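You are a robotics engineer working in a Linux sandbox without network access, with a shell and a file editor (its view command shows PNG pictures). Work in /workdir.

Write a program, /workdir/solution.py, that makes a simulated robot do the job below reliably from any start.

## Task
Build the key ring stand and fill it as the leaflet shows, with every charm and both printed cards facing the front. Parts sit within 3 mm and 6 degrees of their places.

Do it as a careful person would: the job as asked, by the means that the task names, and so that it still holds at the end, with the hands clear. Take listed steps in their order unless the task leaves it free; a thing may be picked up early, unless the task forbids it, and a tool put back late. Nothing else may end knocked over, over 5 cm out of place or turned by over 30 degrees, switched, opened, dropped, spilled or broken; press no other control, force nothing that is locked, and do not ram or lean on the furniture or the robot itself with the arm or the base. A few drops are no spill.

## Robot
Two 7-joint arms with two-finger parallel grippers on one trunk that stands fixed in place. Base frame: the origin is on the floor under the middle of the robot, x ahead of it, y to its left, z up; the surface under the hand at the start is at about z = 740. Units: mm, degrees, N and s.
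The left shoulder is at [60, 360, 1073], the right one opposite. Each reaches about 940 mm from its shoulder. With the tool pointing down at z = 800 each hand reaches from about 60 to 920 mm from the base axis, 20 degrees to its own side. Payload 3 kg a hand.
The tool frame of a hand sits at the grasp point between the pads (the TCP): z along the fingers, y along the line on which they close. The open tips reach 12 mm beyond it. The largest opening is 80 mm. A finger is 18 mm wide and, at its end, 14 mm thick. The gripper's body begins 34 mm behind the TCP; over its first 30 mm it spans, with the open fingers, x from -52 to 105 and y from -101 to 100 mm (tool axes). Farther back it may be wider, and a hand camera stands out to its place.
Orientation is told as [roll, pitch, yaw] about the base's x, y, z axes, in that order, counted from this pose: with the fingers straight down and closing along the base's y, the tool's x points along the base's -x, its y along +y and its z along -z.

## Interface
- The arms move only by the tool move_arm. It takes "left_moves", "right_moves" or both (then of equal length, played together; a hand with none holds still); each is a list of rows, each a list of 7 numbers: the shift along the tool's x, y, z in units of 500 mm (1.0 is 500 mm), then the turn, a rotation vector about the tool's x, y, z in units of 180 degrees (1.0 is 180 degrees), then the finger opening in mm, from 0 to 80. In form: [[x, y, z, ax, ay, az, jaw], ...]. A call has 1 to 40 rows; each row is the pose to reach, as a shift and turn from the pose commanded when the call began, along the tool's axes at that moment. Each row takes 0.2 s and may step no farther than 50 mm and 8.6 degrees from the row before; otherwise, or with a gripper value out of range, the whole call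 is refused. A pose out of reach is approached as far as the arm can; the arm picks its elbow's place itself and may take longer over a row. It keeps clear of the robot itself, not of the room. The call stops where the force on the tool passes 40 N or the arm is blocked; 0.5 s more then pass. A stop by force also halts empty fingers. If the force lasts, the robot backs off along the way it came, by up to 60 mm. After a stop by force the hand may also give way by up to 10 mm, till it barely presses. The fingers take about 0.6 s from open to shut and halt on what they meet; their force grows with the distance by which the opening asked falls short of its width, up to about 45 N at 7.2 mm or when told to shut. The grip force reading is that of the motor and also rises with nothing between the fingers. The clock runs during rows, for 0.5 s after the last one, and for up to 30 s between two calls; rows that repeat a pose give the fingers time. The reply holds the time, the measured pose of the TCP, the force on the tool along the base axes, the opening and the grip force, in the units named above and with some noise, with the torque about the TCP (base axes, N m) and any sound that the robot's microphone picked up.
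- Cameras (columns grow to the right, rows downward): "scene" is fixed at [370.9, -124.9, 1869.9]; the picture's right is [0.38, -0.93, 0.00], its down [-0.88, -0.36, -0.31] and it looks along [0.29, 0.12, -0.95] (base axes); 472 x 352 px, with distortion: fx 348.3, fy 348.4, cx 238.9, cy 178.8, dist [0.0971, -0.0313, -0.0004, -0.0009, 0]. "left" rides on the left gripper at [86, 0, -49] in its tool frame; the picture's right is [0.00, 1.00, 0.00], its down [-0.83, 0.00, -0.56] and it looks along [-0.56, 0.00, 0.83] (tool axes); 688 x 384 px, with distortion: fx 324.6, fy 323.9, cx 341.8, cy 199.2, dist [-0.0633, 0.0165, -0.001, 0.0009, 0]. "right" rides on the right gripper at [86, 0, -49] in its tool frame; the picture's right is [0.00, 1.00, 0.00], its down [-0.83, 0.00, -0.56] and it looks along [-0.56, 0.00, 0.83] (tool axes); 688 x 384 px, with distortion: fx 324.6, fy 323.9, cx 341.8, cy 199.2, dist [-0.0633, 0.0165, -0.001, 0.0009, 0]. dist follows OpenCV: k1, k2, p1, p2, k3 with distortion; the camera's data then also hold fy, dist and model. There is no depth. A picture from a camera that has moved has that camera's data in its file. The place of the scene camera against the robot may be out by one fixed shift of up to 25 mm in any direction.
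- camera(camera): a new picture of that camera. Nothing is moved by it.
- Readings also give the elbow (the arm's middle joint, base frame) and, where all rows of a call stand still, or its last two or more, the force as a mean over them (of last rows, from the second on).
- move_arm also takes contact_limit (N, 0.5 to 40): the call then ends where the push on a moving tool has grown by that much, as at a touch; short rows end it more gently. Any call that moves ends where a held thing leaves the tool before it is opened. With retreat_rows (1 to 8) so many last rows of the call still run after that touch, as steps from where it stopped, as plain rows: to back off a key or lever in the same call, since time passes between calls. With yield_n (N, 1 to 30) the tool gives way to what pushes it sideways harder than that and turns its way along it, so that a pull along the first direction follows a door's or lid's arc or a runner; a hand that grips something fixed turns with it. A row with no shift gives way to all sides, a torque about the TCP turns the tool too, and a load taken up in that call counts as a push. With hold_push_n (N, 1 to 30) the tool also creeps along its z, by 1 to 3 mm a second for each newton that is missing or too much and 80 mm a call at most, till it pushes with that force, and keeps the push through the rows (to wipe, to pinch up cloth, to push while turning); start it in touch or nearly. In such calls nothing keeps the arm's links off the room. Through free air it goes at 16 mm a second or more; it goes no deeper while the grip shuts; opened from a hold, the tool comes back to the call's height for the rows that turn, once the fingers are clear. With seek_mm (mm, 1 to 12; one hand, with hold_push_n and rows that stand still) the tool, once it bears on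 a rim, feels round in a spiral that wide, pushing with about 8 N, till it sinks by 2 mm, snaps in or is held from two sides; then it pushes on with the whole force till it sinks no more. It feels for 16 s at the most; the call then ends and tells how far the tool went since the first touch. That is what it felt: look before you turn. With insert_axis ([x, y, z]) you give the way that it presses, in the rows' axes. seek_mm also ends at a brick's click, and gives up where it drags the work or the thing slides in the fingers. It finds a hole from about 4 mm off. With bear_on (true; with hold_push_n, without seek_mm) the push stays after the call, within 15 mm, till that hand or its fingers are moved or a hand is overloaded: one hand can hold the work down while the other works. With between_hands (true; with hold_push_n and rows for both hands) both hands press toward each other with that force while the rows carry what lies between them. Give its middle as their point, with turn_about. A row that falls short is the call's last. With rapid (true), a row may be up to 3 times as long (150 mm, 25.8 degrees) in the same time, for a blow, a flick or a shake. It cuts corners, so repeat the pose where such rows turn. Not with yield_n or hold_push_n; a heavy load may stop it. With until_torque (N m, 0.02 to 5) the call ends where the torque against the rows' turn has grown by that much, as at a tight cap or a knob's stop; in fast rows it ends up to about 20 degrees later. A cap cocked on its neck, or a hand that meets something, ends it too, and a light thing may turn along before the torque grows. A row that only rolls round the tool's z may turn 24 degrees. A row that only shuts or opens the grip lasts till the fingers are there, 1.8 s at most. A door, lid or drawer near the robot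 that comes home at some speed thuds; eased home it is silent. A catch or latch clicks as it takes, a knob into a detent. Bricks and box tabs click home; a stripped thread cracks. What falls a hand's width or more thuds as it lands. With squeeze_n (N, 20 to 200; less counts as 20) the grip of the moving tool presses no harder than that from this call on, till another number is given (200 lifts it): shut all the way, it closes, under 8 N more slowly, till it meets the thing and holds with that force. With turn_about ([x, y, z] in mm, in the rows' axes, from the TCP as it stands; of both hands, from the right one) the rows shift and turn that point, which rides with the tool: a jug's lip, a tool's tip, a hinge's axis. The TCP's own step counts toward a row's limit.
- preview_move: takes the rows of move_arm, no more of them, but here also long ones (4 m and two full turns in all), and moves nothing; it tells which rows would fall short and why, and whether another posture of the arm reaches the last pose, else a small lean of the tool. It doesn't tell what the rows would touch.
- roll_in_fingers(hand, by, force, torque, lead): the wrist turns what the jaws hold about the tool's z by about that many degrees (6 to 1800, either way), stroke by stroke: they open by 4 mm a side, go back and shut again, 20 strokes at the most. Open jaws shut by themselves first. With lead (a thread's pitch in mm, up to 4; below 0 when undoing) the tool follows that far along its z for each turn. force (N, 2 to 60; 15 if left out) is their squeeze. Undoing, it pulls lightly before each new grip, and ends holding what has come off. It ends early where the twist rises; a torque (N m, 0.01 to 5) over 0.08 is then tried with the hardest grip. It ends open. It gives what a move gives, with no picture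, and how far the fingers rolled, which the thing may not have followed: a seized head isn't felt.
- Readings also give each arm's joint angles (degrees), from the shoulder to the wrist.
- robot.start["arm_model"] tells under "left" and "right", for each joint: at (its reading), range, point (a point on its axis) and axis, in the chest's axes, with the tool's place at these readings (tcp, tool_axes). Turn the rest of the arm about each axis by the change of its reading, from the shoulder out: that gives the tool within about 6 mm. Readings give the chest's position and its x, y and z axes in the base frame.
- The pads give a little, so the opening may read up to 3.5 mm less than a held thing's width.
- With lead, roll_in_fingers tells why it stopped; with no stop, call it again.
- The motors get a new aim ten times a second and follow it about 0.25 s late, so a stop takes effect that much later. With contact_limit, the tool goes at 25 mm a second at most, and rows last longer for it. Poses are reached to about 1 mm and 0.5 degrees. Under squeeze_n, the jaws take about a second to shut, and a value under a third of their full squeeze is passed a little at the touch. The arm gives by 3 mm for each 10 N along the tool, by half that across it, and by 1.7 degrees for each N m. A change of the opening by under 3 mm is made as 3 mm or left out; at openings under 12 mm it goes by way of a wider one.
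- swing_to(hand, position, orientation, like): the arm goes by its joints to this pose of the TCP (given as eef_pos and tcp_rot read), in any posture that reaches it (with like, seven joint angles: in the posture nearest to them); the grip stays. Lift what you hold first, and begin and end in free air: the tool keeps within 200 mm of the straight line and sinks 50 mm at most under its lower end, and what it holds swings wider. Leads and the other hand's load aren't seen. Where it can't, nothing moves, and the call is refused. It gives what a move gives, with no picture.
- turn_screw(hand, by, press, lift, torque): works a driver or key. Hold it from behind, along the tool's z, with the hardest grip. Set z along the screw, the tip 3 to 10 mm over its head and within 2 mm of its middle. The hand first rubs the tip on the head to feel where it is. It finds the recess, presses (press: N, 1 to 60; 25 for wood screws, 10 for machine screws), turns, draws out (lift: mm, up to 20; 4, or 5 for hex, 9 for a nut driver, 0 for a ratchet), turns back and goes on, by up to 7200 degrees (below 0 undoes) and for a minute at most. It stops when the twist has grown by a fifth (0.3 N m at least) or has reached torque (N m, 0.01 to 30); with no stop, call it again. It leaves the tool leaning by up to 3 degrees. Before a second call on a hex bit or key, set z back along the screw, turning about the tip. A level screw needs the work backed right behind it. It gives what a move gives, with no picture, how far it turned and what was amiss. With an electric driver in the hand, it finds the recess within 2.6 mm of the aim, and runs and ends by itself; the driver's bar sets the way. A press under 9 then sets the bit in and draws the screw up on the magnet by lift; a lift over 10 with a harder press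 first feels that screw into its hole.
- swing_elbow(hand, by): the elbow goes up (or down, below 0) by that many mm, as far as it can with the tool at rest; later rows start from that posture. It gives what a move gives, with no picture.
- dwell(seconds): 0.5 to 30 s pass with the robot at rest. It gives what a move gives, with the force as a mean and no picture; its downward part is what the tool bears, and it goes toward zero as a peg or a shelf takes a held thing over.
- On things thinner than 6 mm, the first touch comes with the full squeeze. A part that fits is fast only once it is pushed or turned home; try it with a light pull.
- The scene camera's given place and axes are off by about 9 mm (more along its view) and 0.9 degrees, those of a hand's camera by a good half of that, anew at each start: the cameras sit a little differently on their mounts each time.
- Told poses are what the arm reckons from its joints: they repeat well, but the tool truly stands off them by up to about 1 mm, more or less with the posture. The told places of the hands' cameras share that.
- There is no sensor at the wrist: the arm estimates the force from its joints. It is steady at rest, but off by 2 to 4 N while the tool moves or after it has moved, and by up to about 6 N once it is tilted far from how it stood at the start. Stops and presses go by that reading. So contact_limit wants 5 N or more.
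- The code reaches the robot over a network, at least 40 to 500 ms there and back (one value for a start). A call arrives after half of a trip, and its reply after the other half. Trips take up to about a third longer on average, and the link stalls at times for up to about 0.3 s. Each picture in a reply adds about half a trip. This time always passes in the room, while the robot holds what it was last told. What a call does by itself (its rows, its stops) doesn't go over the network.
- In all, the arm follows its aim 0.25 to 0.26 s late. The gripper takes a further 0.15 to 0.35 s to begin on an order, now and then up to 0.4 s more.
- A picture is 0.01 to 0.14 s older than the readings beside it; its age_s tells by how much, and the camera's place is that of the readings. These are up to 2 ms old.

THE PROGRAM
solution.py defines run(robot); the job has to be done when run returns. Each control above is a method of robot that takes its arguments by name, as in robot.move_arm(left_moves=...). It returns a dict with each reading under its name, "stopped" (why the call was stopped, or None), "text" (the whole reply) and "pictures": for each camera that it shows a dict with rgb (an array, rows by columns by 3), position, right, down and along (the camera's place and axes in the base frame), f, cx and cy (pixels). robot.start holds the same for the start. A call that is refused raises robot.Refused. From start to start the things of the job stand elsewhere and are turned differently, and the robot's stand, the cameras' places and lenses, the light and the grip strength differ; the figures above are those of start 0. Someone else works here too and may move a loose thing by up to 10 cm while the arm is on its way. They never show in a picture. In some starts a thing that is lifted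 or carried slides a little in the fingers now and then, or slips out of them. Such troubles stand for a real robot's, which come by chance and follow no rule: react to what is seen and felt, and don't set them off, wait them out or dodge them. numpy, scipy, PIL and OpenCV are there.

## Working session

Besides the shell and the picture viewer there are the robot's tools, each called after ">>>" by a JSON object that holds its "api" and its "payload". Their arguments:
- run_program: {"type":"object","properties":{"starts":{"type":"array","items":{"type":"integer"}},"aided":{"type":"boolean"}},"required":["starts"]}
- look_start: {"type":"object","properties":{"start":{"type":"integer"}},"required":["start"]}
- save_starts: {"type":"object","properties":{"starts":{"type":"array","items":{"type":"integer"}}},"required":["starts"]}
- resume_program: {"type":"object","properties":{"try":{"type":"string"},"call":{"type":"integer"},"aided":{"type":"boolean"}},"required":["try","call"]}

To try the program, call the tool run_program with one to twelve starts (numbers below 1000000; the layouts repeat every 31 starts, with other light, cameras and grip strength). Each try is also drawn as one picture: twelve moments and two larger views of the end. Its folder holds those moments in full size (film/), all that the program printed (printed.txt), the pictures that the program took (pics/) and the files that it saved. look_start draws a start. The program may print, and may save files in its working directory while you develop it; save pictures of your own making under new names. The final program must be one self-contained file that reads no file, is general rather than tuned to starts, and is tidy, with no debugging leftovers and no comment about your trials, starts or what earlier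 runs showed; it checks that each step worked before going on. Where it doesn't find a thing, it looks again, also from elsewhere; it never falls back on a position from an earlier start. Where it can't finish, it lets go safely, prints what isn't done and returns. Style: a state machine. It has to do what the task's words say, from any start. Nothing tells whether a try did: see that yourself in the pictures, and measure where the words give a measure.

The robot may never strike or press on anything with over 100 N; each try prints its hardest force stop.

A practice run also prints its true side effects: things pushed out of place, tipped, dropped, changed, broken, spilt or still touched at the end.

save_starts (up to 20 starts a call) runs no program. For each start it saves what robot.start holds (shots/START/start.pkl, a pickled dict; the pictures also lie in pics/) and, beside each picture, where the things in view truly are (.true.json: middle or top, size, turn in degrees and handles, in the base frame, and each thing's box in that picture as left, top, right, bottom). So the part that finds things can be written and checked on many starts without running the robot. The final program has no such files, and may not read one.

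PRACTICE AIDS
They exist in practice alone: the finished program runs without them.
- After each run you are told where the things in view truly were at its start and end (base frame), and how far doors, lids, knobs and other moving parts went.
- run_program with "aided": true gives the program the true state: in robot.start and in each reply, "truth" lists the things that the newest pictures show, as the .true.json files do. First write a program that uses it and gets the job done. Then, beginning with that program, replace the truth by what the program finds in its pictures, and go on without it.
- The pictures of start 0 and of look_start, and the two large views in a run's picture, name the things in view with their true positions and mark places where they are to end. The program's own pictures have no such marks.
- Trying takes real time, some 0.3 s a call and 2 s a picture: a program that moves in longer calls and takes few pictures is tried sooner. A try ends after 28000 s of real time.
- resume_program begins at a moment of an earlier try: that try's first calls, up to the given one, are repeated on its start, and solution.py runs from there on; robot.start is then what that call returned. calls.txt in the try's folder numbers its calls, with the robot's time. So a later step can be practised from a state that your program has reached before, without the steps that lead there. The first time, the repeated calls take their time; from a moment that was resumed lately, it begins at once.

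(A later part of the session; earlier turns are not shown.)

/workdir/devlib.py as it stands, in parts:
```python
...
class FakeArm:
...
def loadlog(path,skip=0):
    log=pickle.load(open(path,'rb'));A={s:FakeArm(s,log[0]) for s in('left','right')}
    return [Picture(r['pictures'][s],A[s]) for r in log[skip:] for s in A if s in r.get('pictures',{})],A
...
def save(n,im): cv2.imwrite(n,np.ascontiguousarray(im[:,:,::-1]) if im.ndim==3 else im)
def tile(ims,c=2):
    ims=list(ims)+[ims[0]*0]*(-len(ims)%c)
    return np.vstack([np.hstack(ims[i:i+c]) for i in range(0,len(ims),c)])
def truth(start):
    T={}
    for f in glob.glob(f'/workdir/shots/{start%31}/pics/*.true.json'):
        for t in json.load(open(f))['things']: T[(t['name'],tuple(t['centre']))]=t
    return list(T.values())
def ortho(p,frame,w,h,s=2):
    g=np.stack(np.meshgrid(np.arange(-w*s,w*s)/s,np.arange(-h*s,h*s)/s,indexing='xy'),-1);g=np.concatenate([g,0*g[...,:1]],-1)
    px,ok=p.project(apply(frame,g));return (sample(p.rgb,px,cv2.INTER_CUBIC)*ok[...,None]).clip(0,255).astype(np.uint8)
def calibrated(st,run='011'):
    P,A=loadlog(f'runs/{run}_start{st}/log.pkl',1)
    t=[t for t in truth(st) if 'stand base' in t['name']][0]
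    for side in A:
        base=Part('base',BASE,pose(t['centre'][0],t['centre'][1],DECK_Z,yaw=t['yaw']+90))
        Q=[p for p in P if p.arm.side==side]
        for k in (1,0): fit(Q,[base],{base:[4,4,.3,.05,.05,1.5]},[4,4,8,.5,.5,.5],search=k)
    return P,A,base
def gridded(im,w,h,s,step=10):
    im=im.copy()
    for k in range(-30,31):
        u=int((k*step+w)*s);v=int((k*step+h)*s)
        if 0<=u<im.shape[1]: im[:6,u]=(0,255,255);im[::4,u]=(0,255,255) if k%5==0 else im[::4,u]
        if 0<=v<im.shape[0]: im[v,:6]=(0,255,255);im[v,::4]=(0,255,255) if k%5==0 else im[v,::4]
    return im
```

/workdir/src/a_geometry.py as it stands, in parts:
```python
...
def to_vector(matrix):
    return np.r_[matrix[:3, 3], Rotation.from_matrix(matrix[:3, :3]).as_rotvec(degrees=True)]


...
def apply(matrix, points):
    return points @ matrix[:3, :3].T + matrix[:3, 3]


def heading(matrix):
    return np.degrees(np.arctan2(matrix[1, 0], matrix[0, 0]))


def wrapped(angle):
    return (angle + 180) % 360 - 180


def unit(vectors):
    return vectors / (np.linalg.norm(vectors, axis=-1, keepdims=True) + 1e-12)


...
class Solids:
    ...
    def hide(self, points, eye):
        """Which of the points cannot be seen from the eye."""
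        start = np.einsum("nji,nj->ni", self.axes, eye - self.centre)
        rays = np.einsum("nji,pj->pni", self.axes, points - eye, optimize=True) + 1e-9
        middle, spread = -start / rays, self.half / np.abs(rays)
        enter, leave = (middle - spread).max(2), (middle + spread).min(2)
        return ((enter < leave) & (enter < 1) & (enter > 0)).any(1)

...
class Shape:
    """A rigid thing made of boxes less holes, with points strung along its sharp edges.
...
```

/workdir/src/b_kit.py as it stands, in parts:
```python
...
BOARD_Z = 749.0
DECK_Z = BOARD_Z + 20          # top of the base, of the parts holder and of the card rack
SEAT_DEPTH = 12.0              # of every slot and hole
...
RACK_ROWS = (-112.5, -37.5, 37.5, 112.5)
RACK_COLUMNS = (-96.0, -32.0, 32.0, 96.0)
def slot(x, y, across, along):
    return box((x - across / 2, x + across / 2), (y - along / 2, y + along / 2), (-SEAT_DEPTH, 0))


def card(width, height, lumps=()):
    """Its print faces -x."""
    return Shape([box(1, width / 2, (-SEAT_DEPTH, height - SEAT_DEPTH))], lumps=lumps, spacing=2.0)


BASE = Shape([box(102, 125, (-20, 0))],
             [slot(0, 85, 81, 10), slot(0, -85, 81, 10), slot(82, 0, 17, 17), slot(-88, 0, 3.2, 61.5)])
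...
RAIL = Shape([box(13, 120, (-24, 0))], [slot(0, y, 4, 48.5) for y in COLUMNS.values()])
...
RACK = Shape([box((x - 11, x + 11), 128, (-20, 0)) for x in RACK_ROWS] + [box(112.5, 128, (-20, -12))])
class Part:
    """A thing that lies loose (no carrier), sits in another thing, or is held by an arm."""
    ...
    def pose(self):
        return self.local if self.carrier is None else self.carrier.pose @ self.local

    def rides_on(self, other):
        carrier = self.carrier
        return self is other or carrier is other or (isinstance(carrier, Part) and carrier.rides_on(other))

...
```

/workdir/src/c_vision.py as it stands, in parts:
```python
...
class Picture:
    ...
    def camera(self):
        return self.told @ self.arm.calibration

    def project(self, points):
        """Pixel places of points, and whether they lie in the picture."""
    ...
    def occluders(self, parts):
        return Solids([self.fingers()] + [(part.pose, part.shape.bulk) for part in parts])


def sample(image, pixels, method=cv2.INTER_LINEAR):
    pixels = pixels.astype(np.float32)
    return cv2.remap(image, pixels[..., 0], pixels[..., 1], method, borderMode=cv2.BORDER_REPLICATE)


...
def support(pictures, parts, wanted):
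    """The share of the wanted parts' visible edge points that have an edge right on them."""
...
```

View /workdir/v/a.png

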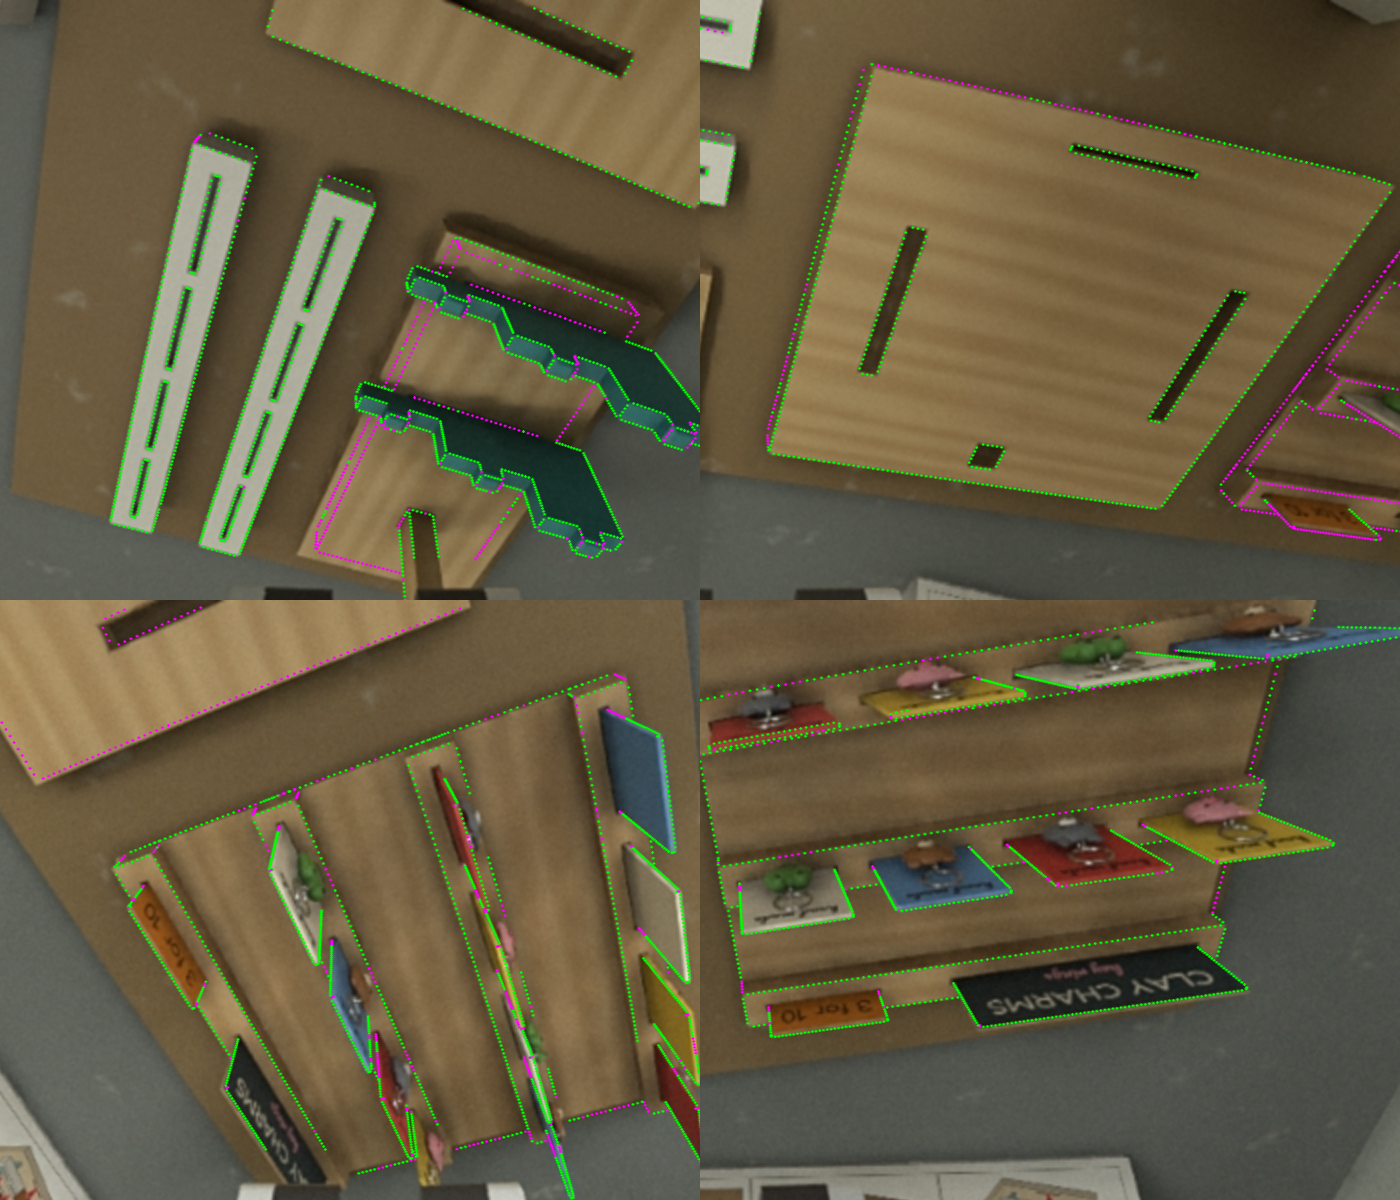

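```bash
cd /workdir; cat > t3.py <<'EOF'
from devlib import *
P,A,base=calibrated(13)
R=[p for p in P if p.arm.side=='right'];L=[p for p in P if p.arm.side=='left']
holder=Part('holder',Shape([box(50,100,(-20,-19))]),pose(845,-269,DECK_Z));rack=Part('rack',RACK,pose(752.5,320,DECK_Z))
parts=[base,holder,rack]+[Part('side',SIDE,pose(0,y),holder) for y in (89,19)]+[Part('post',POST,pose(0,-61,yaw=90),holder)]
fit(R,parts,{holder:[3,3,.3,.05,.05,1]});print(to_vector(holder.pose))
ims=[gridded(ortho(R[k],holder.pose,70,130,2),70,130,2) for k in (0,1,2)]
log=pickle.load(open('runs/008_start15/log.pkl','rb'))
arm=FakeArm('left',pickle.load(open('shots/15/start.pkl','rb')),40)
im=cv2.resize(log[27]['pictures']['left']['rgb'][40:360,480:688],None,fx=520/320,fy=520/320,interpolation=cv2.INTER_CUBIC)
im2=cv2.resize(log[22]['pictures']['left']['rgb'][320:384,200:480],None,fx=4,fy=4,interpolation=cv2.INTER_CUBIC)
top=np.hstack(ims+[im]);im2=np.pad(im2,((0,0),(0,top.shape[1]-im2.shape[1]),(0,0)))
save('v/a.png',np.vstack([top,im2]))
for s in range(36):
  for t in truth(s):
    if not any(k in t['name'] for k in ('carded','rail','side','base')): print(s,t)
EOF
python t3.py | sort -k3,6 -u | cut -c1-200; grep -h "truly" -r runs/*/printed.txt | head -2
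```

```text
[ 845.8  -267.68  768.74   -0.04    0.01    0.09]
```

View /workdir/v/a.png

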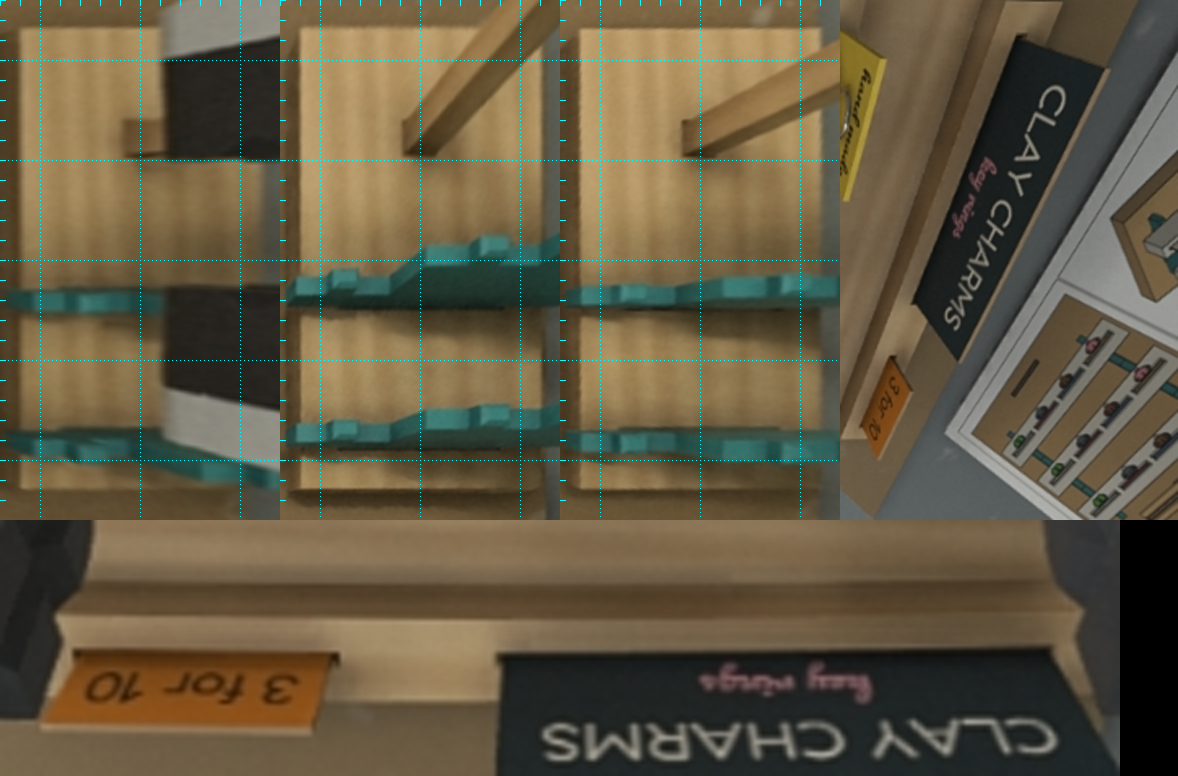

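```bash
cd /workdir; python - <<'EOF'
s=open('src/b_kit.py').read()
a=s.index('def card(');b=s.index('BASE = ')
s=s[:a]+'''def printed_card(width, height):
    """Only the printed face, which looks along -x, stands out from the wood around it."""
    size = width / 2, (-SEAT_DEPTH, height - SEAT_DEPTH)
    return Shape([box((-1, -0.8), *size)], lumps=[box((-0.8, 1), *size)])


'''+s[b:]
a=s.index('SIGN = ');b=s.index('RACK = ')
s=s[:a]+'''SIGN = printed_card(130, 56)
PRICE_CARD = printed_card(60, 38)
KEY_RING = Shape([box(1, 23, (-SEAT_DEPTH, 54))], spacing=2.0,
                 lumps=[box((-10, -1), 11, (4, 26)), box((-4, -1), 9, (26, 41))])
HOLDER = Shape([box(60, 115, (-20, 0))], [slot(0, 90, 81, 10), slot(0, 20, 81, 10), slot(0, -60, 17, 17)])
'''+s[b:]
open('src/b_kit.py','w').write(s)
EOF
cat > src/d_search.py <<'EOF'
# ------------------------------------------------------------------- finding things on the table

TABLE = np.array([[490.0, -560.0], [900.0, 520.0]])     # where the middle of a thing may lie


def ramp(values, start, end):
    return np.clip((values - start) / (end - start), 0, 1)


def local_contrast(brightness, full):
    level = np.log(brightness + 10)
    return np.tanh((level - cv2.GaussianBlur(level, (0, 0), 6)) / full)


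def wood_light(red, green, blue):
    return local_contrast(red + green, 0.15)


def white_light(red, green, blue):
    return local_contrast(np.minimum(red, blue), 0.5)


def teal(red, green, blue):
    return ramp(red / green, 0.78, 0.62) * ramp(blue / green, 0.6, 0.75) * ramp(blue / green, 1.3, 1.15)


def card_colour(red, green, blue):
    return np.max([ramp(green / red, 0.55, 0.42), ramp(blue / red, 1.3, 1.55),
                   ramp(blue / green, 0.42, 0.3) * ramp(green / red, 0.7, 0.76)], axis=0)


def outline_probes(shape, apart, every):
    """Pairs of points either side of the edges of a shape's top: light on it, darker beside it."""
    on_top = np.flatnonzero(shape.normals[:, :, 2].max(1) > 0)[::every]
    points, outward = shape.points[on_top], shape.normals[on_top].sum(1) * [1, 1, 0]
    in_hole = np.isinf(shape.widths[on_top, :1])
    return np.vstack([np.c_[points - apart * outward, np.ones(len(points))],
                      np.c_[points + np.where(in_hole, 1.5, apart) * outward, -np.ones(len(points))]])


def grid_probes(weight, xs, ys, zs):
    return np.array([(*point, weight) for point in itertools.product(xs, ys, zs)])


@dataclass
class Pattern:
    """What a thing looks like: a colour measure, and weighted points at which to read it."""
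    measure: callable
    probes: np.ndarray
    height: float
    yaws: np.ndarray


def holder_pattern():
    xs, ys = np.arange(-64, 65, 8.0), (90, 20)
    probes = [grid_probes(1, xs, ys, [8]), grid_probes(1, xs[xs > -20], ys, [34]), grid_probes(2, xs[xs > 28], ys, [62]),
              grid_probes(-0.5, xs, (110, 55, 0), [8]), grid_probes(-2, xs[xs < -28], ys, [62])]
    return Pattern(teal, np.vstack(probes), DECK_Z, np.arange(-180, 180, 4.0))


def rack_pattern():
    xs, ys, heights = np.array(RACK_ROWS[:3]) - 2, np.add.outer(RACK_COLUMNS, (-17, 17)).ravel(), (12, 32, 48)
    probes = [grid_probes(1, xs, ys, heights), grid_probes(-1, xs - 20, ys, [32]), grid_probes(-1, xs + 20, ys, [32]),
              grid_probes(-2, xs, (-135, -64, 0, 64, 135), [48])]
    return Pattern(card_colour, np.vstack(probes), DECK_Z, np.arange(-45, 46, 3.0))


PATTERNS = {BASE: Pattern(wood_light, outline_probes(BASE, 3.0, 4), DECK_Z, np.arange(-90, 90, 2.0)),
            RAIL: Pattern(white_light, outline_probes(RAIL, 4.0, 4), BOARD_Z + 23, np.arange(-90, 90, 2.0)),
            HOLDER: holder_pattern(), RACK: rack_pattern()}


def plan_view(pictures, images, xs, ys, z):
    """The mean of the images, each drawn onto the level plane at height z."""
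    points = np.stack([*np.meshgrid(xs, ys, indexing="ij"), np.full((len(xs), len(ys)), z)], -1)
    total, count = 0.0, 0.5
    for picture, image in zip(pictures, images):
        pixels, inside = picture.project(points)
        tips = picture.project(apply(picture.hand, np.array([[9.0, 0, 13]])))[0][0]
        inside &= pixels[..., 1] < tips[1]
        total, count = total + sample(image, pixels) * inside, count + inside
    return (total / count).astype(np.float32)


def candidates(pictures, pattern, region, count):
    """The level poses within the region at which the pictures best show the pattern."""
    cell, rim = 2.5, 70
    xs, ys = (np.arange(low - rim * cell, high + rim * cell, cell) for low, high in region.T)
    images = [pattern.measure(*np.moveaxis(cv2.GaussianBlur(p.rgb, (0, 0), 0.8) + 3, 2, 0)) for p in pictures]
    layers = {z: plan_view(pictures, images, xs, ys, pattern.height + z) for z in set(pattern.probes[:, 2])}
    size = len(xs) - 2 * rim, len(ys) - 2 * rim
    best, best_yaw = np.full(size, -np.inf), np.zeros(size)
    for yaw in pattern.yaws:
        score = np.zeros(size, np.float32)
        cells = np.rint(apply(pose(yaw=yaw), pattern.probes[:, :3])[:, :2] / cell).astype(int) + rim
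        for (i, j), (z, weight) in zip(cells, pattern.probes[:, 2:]):
            score += float(weight) * layers[z][i:i + size[0], j:j + size[1]]
        best_yaw[score > best] = yaw
        best = np.maximum(best, score)
    found = []
    for _ in range(count):
        i, j = np.unravel_index(best.argmax(), size)
        found.append(pose(xs[i + rim], ys[j + rim], pattern.height, yaw=best_yaw[i, j]))
        best[max(i - 6, 0):i + 7, max(j - 6, 0):j + 7] = -np.inf
    return found


def face_colour(pictures, parts, part):
    """The colour of the bare card of a key ring, as shares of red, green and blue."""
    spots = grid_probes(0, (-1.2, 1.2), (-18, -14, 14, 18), np.arange(8, 43, 5.0))[:, :3]
    seen = []
    for picture in pictures:
        eye = picture.camera[:3, 3]
        sight = unit(apply(inv(part.pose), eye) - spots)
        points = apply(part.pose, spots)
        pixels, inside = picture.project(points)
        clear = inside & (sight[:, 0] * np.sign(spots[:, 0]) > 0.15) & ~picture.occluders(parts).hide(points, eye)
        seen.extend(sample(picture.rgb, pixels[None])[0, clear])
    return np.median(seen / (np.sum(seen, axis=1, keepdims=True) + 1), axis=0) if len(seen) >= 8 else None


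EOF
cat > t4.py <<'EOF'
from devlib import *
def tr(st,n): return [t for t in truth(st) if n in t['name']]
for st in (0,1,5,13,19,21,28,16):
    P,A=loadlog(f'runs/011_start{st}/log.pkl',1);out=[];t0=time.time()
    f=lambda m:'(%.0f,%.0f,%.0f)'%(m[0,3],m[1,3],heading(m))
    print(st,'base',tr(st,'stand base')[0]['centre'],tr(st,'stand base')[0]['yaw']+90,[f(m) for m in candidates(P,PATTERNS[BASE],TABLE,3)],'%.1fs'%(time.time()-t0))
    P,A,base=calibrated(st)
    for nm,sh,n in(('rail',RAIL,5),('holder',HOLDER,2),('rack',RACK,3)):
        t0=time.time();print('   ',nm,[f(m) for m in candidates(P,PATTERNS[sh],TABLE,n)],'%.1fs'%(time.time()-t0))
    print('    true',[(t['centre'][:2],t['yaw']-90) for t in tr(st,'rail')],tr(st,'side')[0]['centre'])
EOF
python t4.py
```

```text
0 base [711.0, -22.0, 759.0] 171.0 ['(712,-22,-8)', '(792,-328,0)', '(738,-328,0)'] 0.9s
    rail ['(630,-325,0)', '(688,-325,0)', '(630,-305,0)', '(688,-308,0)', '(630,-265,0)'] 0.8s
    holder ['(795,-322,0)', '(778,-320,0)'] 1.0sTraceback (most recent call last):
  File "/workdir/t4.py", line 9, in <module>
    t0=time.time();print('   ',nm,[f(m) for m in candidates(P,PATTERNS[sh],TABLE,n)],'%.1fs'%(time.time()-t0))
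                                                 ~~~~~~~~~~^^^^^^^^^^^^^^^^^^^^^^^^
  File "/workdir/src/d_search.py", line 97, in candidates
    score += float(weight) * layers[z][i:i + size[0], j:j + size[1]]
ValueError: operands could not be broadcast together with shapes (164,432) (0,432) (164,432) 
```

```bash
cd /workdir; python - <<'EOF'
s=open('src/d_search.py').read()
s=s.replace('''    cell, rim = 2.5, 70
''','''    cell = 2.5
    rim = int(np.linalg.norm(pattern.probes[:, :2], axis=1).max() / cell) + 2
''')
a=s.index('    found = []\n    for _ in range(count)');b=s.index('def face_colour')
s=s[:a]+'''    places = np.stack([*np.meshgrid(xs[rim:-rim], ys[rim:-rim], indexing="ij"), np.zeros(size)], -1)
    found = []
    for _ in range(count):
        peak = np.unravel_index(best.argmax(), size)
        found.append(pose(*places[peak][:2], pattern.height, yaw=best_yaw[peak]))
        best[(np.abs(apply(inv(found[-1]), places)[..., :2]) < pattern.room).all(-1)] = -np.inf
    return found


'''+s[b:]
s=s.replace('''    yaws: np.ndarray
''','''    yaws: np.ndarray
    room: tuple = (15, 15)      # no second find this near to the first, along its x and y
''')
s=s.replace("BOARD_Z + 23, np.arange(-90, 90, 2.0))","BOARD_Z + 23, np.arange(-90, 90, 2.0), (22, 200))")
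open('src/d_search.py','w').write(s)
EOF
python t4.py
```

```text
0 base [711.0, -22.0, 759.0] 171.0 ['(712,-22,-8)', '(792,-328,0)', '(778,-328,0)'] 0.9s
    rail ['(630,-325,0)', '(688,-325,0)', '(798,262,0)', '(590,262,0)', '(798,-28,-10)'] 0.7s
    holder ['(795,-322,0)', '(780,-322,0)'] 0.8s
    rack ['(702,272,0)', '(628,270,0)', '(702,335,0)'] 0.7s
    true [([533.0, -331.0], 0.0), ([629.0, -325.0], -180.0), ([686.0, -325.0], -180.0)] [795.0, -230.0, 802.0]
1 base [735.0, -30.0, 759.0] 0.0 ['(730,-25,0)', '(730,-2,0)', '(730,20,0)'] 1.0s
    rail ['(685,-325,0)', '(628,-325,0)', '(538,-68,-10)', '(798,262,0)', '(608,260,0)'] 0.7s
    holder ['(795,-322,0)', '(780,-322,0)'] 0.8s
    rack ['(702,270,0)', '(702,335,0)', '(628,270,0)'] 0.7s
    true [([540.0, -67.0], -10.0), ([629.0, -325.0], -180.0), ([686.0, -325.0], -180.0)] [795.0, -230.0, 802.0]
5 base [717.0, 16.0, 759.0] 104.0 ['(712,15,-76)', '(740,-2,14)', '(772,-272,0)'] 0.9s
    rail ['(685,-275,0)', '(628,-275,0)', '(798,315,0)', '(655,-75,16)', '(665,310,0)'] 0.7s
    holder ['(785,-270,0)', '(800,-270,0)'] 0.9s
    rack ['(702,320,0)', '(702,382,0)', '(628,320,0)'] 0.7s
    true [([533.0, -166.0], 0.0), ([629.0, -275.0], -180.0), ([686.0, -275.0], -180.0)] [795.0, -180.0, 802.0]
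13 base [768.0, -1.0, 759.0] 263.0 ['(760,-5,84)', '(762,10,84)', '(645,-268,0)'] 1.0s
    rail ['(680,-272,0)', '(738,-275,0)', '(618,-302,-8)', '(862,315,0)', '(780,88,84)'] 0.7s
    holder ['(842,-268,0)', '(828,-268,0)'] 0.9s
    rack ['(750,322,0)', '(750,385,0)', '(675,322,0)'] 0.7s
    true [([617.0, -304.0], -189.0), ([679.0, -275.0], -180.0), ([736.0, -275.0], -180.0)] [845.0, -180.0, 802.0]
19 base [635.0, -62.0, 758.0] 90.0 ['(635,-65,-90)', '(715,-380,0)', '(658,-385,0)'] 0.9s
    rail ['(685,-378,0)', '(628,-378,0)', '(570,-378,0)', '(800,212,0)', '(590,228,0)'] 0.8s
    holder ['(795,-375,-4)', '(780,-372,-4)'] 0.9s
    rack ['(702,220,0)', '(702,285,0)', '(628,220,0)'] 0.8s
    true [([572.0, -375.0], -180.0), ([629.0, -375.0], -180.0), ([686.0, -375.0], -180.0)] [795.0, -280.0, 802.0]
21 base [714.0, -34.0, 759.0] 174.0 ['(715,-32,-6)', '(695,-8,84)', '(740,-12,84)'] 0.8s
    rail ['(685,-328,0)', '(628,-328,0)', '(558,-360,12)', '(798,268,0)', '(608,260,0)'] 0.6s
    holder ['(792,-325,0)', '(778,-322,0)'] 0.7s
    rack ['(702,270,0)', '(702,335,0)', '(628,270,0)'] 0.6s
    true [([558.0, -357.0], 13.0), ([629.0, -325.0], -180.0), ([686.0, -325.0], -180.0)] [795.0, -230.0, 802.0]
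28 base [735.0, -25.0, 759.0] 0.0 ['(735,-30,0)', '(718,-328,0)', '(775,-328,0)'] 0.8s
    rail ['(630,-320,0)', '(572,-320,0)', '(685,-320,0)', '(800,270,0)', '(630,-120,0)'] 0.8s
    holder ['(795,-318,0)', '(780,-318,0)'] 1.0s
    rack ['(702,278,0)', '(628,278,0)', '(702,342,0)'] 0.8s
    true [([571.0, -320.0], -180.0), ([628.0, -320.0], -180.0), ([685.0, -320.0], -180.0)] [794.0, -225.0, 802.0]
16 base [735.0, -30.0, 759.0] 0.0 ['(738,-35,0)', '(755,-35,0)', '(718,-338,4)'] 1.0s
    rail ['(688,-325,0)', '(635,-360,4)', '(565,-215,-6)', '(798,262,0)', '(590,262,0)'] 0.7s
    holder ['(795,-322,0)', '(780,-322,0)'] 0.9s
    rack ['(702,270,0)', '(702,335,0)', '(628,270,0)'] 0.8s
    true [([564.0, -216.0], -187.0), ([633.0, -359.0], 3.0), ([686.0, -325.0], -180.0)] [795.0, -230.0, 802.0]
```

```bash
cd /workdir; cat > t5.py <<'EOF'
from devlib import *
ims=[]
for st,c in ((0,(533,-331)),(5,(533,-166))):
    P,A,base=calibrated(st)
    for p in P:
        if p.arm.side=='right': ims.append(ortho(p,pose(c[0]+30,c[1],769),90,150,1.4))
save('v/a.png',tile(ims,5))
EOF
python t5.py
```

```text
(no output)
```

View /workdir/v/a.png

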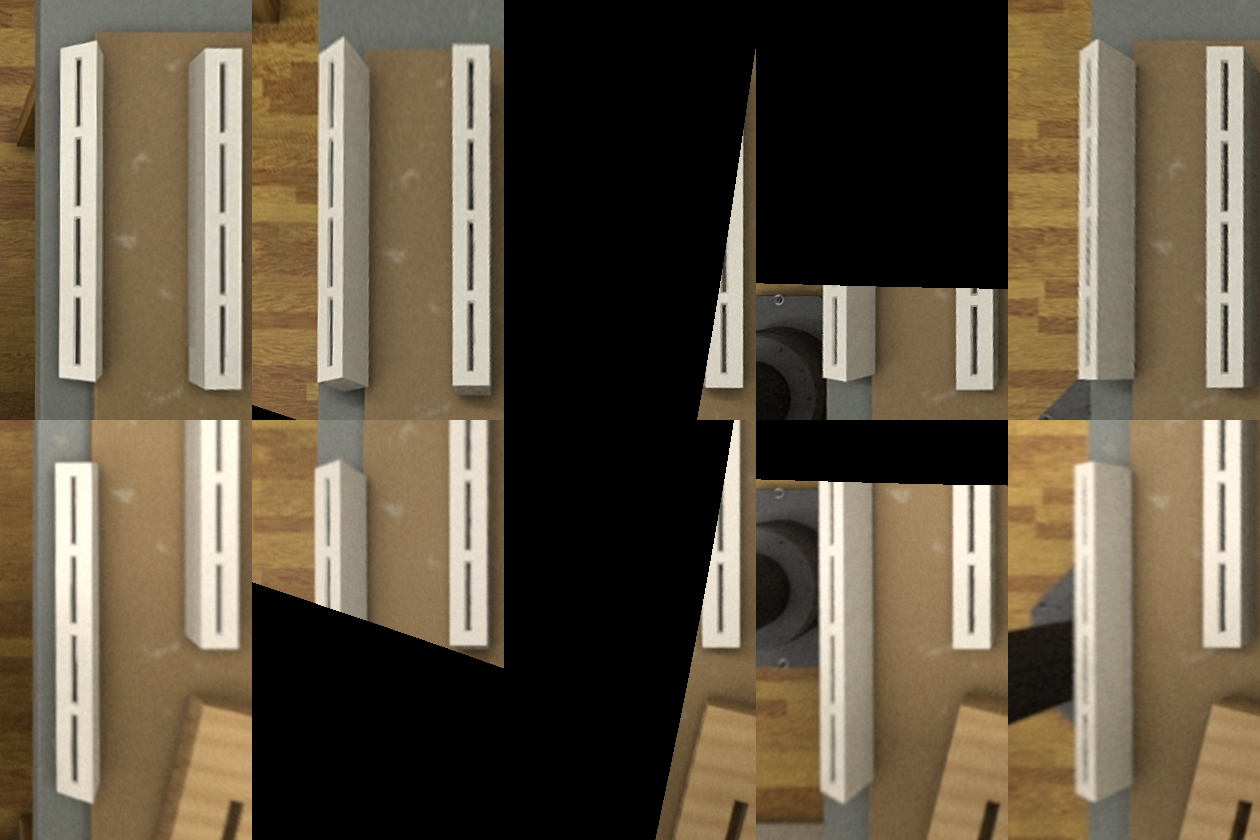

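```bash
cd /workdir; python - <<'EOF'
s=open('src/d_search.py').read()
a=s.index('def local_contrast');b=s.index('def teal')
s=s[:a]+'''def local_contrast(brightness, width, full):
    level = np.log(brightness + 10)
    return np.tanh((level - cv2.GaussianBlur(level, (0, 0), width)) / full)


def light_wood(red, green, blue):
    return local_contrast(red + green, 6, 0.15)


def white(red, green, blue):
    return np.maximum(local_contrast(blue, 30, 0.6), 0) * ramp(blue / red, 0.62, 0.75)


'''+s[b:]
a=s.index('def outline_probes');b=s.index('def grid_probes')
s=s[:a]+s[b:]
a=s.index('def holder_pattern')
s=s[:a]+'''def base_pattern():
    """The top is lighter than its holes and than what lies around it."""
    on_top = np.flatnonzero(BASE.normals[:, :, 2].max(1) > 0)[::4]
    points, outward = BASE.points[on_top], BASE.normals[on_top].sum(1) * [1, 1, 0]
    beside = np.where(np.isinf(BASE.widths[on_top, :1]), 1.5, 3.0)
    probes = [np.c_[points - 3 * outward, np.ones(len(points))], np.c_[points + beside * outward, -np.ones(len(points))]]
    return Pattern(light_wood, np.vstack(probes), DECK_Z, np.arange(-90, 90, 2.0))


def rail_pattern():
    ys = np.arange(-115, 116, 10.0)
    probes = [grid_probes(1, (-9, 9), ys, [-8]), grid_probes(-0.7, (-25, 25), ys, [-8]),
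              grid_probes(-1, (-9, 9), (-136, -128, 128, 136), [-8])]
    return Pattern(white, np.vstack(probes), BOARD_Z + 24, np.arange(-90, 90, 2.0), room=(22, 200))


'''+s[a:]
a=s.index('PATTERNS = ');b=s.index('def plan_view')
s=s[:a]+'''PATTERNS = {BASE: base_pattern(), RAIL: rail_pattern(), HOLDER: holder_pattern(), RACK: rack_pattern()}


'''+s[b:]
s=s.replace('''def face_colour(''','''def settle(pictures, parts, part, guesses):
    """Puts a loose part at the guess that fits best, fitted; returns how well it is supported."""
    family = [other for other in parts if other.rides_on(part)]
    doubt = [4, 4, 3, 0.8, 8, 1.5] if part.shape is RAIL else [6, 6, 0.7, 0.15, 0.15, 1.5]
    results = []
    for guess in guesses:
        part.local = guess
        fit(pictures, parts, {part: doubt})
        results.append((support(pictures, parts, family), part.local))
    quality, part.local = max(results, key=lambda result: result[0])
    return quality


def variants(shape, guess):
    """The poses that the search cannot tell apart: a base turned round, a rail rolled on an edge."""
    if shape is BASE:
        return [guess, guess @ pose(yaw=180)]
    if shape is RAIL:
        return [guess @ pose(z=-12 - abs(roll) / 7, pitch=roll) @ pose(z=12) for roll in (0, -20, 20)]
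    return [guess]


def face_colour(''')
open('src/d_search.py','w').write(s)
EOF
cat > t4.py <<'EOF'
from devlib import *
def tr(st,n): return [t for t in truth(st) if n in t['name']]
f=lambda m:'(%.1f,%.1f,%.1f|%.1f,%.1f)'%(*(m@pose(z=-12))[:3,3],heading(m),np.degrees(np.arccos(min(1,m[2,2]))))
for st in (0,1,5,13,19,21,28,16):
    P,A,base=calibrated(st);R=[p for p in P if p.arm.side=='right'];t0=time.time();parts=[base];o=[]
    for g in candidates(P,PATTERNS[RAIL],TABLE,4):
        r=Part('rail',RAIL,g);parts.append(r);q=settle(R,parts,r,variants(RAIL,g));o.append(f(r.pose)+'%.2f'%q)
    print(st,*o,'%.1fs'%(time.time()-t0))
    print('    true',[(t['centre'],wrapped(t['yaw']-90),t['tilt']) for t in tr(st,'rail')])
    print('    base',[round(settle(R,[base],base,[g]),2) for g in variants(BASE,base.pose)])
EOF
python t4.py
```

```text
0 (629.5,-324.5,761.2|0.0,0.9)0.96 (686.8,-324.5,761.3|0.0,1.0)0.94 (533.8,-330.1,757.0|0.2,26.4)0.97 (521.5,-130.4,739.3|3.9,51.8)0.37 1.9s
    true [([533.0, -331.0, 757.0], 0.0, 27), ([629.0, -325.0, 761.0], -180.0, 0), ([686.0, -325.0, 761.0], -180.0, 0)]
    base [0.92, 0.84]
1 (684.7,-326.1,760.8|-0.1,1.5)0.93 (627.2,-326.0,760.7|-0.1,0.9)0.94 (538.7,-67.3,759.7|-10.9,11.8)0.96 (521.0,-240.0,743.6|-1.7,52.4)0.34 1.8s
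    true [([540.0, -67.0, 760.0], -10.0, 14), ([629.0, -325.0, 761.0], -180.0, 0), ([686.0, -325.0, 761.0], -180.0, 0)]
    base [0.87, 0.82]
5 (684.6,-274.9,760.8|-0.0,1.1)0.91 (627.2,-274.9,760.6|-0.0,1.2)0.91 (531.0,-165.9,756.4|-0.3,25.2)0.97 (521.8,-447.9,742.0|-1.9,48.2)0.35 1.8s
    true [([533.0, -166.0, 756.0], 0.0, 26), ([629.0, -275.0, 761.0], -180.0, 0), ([686.0, -275.0, 761.0], -180.0, 0)]
    base [0.84, 0.78]
13 (736.9,-273.7,761.0|0.0,1.5)0.93 (679.7,-273.7,761.1|0.1,0.8)0.91 (617.7,-302.9,761.0|-8.5,0.2)0.95 (580.1,-161.9,755.2|0.1,42.4)0.35 1.8s
    true [([617.0, -304.0, 761.0], 171.0, 0), ([679.0, -275.0, 761.0], -180.0, 0), ([736.0, -275.0, 761.0], -180.0, 0)]
    base [0.84, 0.78]
19 (685.8,-377.1,761.8|0.0,1.8)0.92 (628.3,-377.1,762.0|-0.0,0.9)0.97 (571.7,-377.0,762.2|0.0,0.2)0.95 (546.8,-260.3,755.4|15.3,23.8)0.21 1.8s
    true [([572.0, -375.0, 761.0], -180.0, 0), ([629.0, -375.0, 761.0], -180.0, 0), ([686.0, -375.0, 761.0], -180.0, 0)]
    base [0.89, 0.81]
21 (685.7,-326.8,760.7|0.0,1.3)0.93 (628.2,-326.9,760.8|0.0,1.3)0.96 (557.5,-358.8,760.9|13.0,0.2)0.95 (522.7,-181.3,742.8|-1.6,54.3)0.34 1.9s
    true [([558.0, -357.0, 761.0], 13.0, 0), ([629.0, -325.0, 761.0], -180.0, 0), ([686.0, -325.0, 761.0], -180.0, 0)]
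    base [0.92, 0.85]
28 (686.5,-321.0,760.8|-0.1,0.9)0.92 (629.0,-320.9,760.8|-0.1,1.5)0.94 (572.4,-320.8,760.9|-0.1,0.5)0.93 (891.9,160.6,755.7|-2.8,23.9)0.59 2.0s
    true [([571.0, -320.0, 761.0], -180.0, 0), ([628.0, -320.0, 761.0], -180.0, 0), ([685.0, -320.0, 761.0], -180.0, 0)]
    base [0.85, 0.8]
16 (687.3,-324.8,761.0|0.0,1.0)0.90 (634.0,-358.9,760.9|3.1,0.4)0.87 (564.9,-216.1,760.9|-7.0,0.4)0.92 (535.4,-419.7,762.0|-0.1,9.4)0.23 1.8s
    true [([564.0, -216.0, 761.0], 173.0, 0), ([633.0, -359.0, 761.0], 3.0, 0), ([686.0, -325.0, 761.0], -180.0, 0)]
    base [0.86, 0.81]
```

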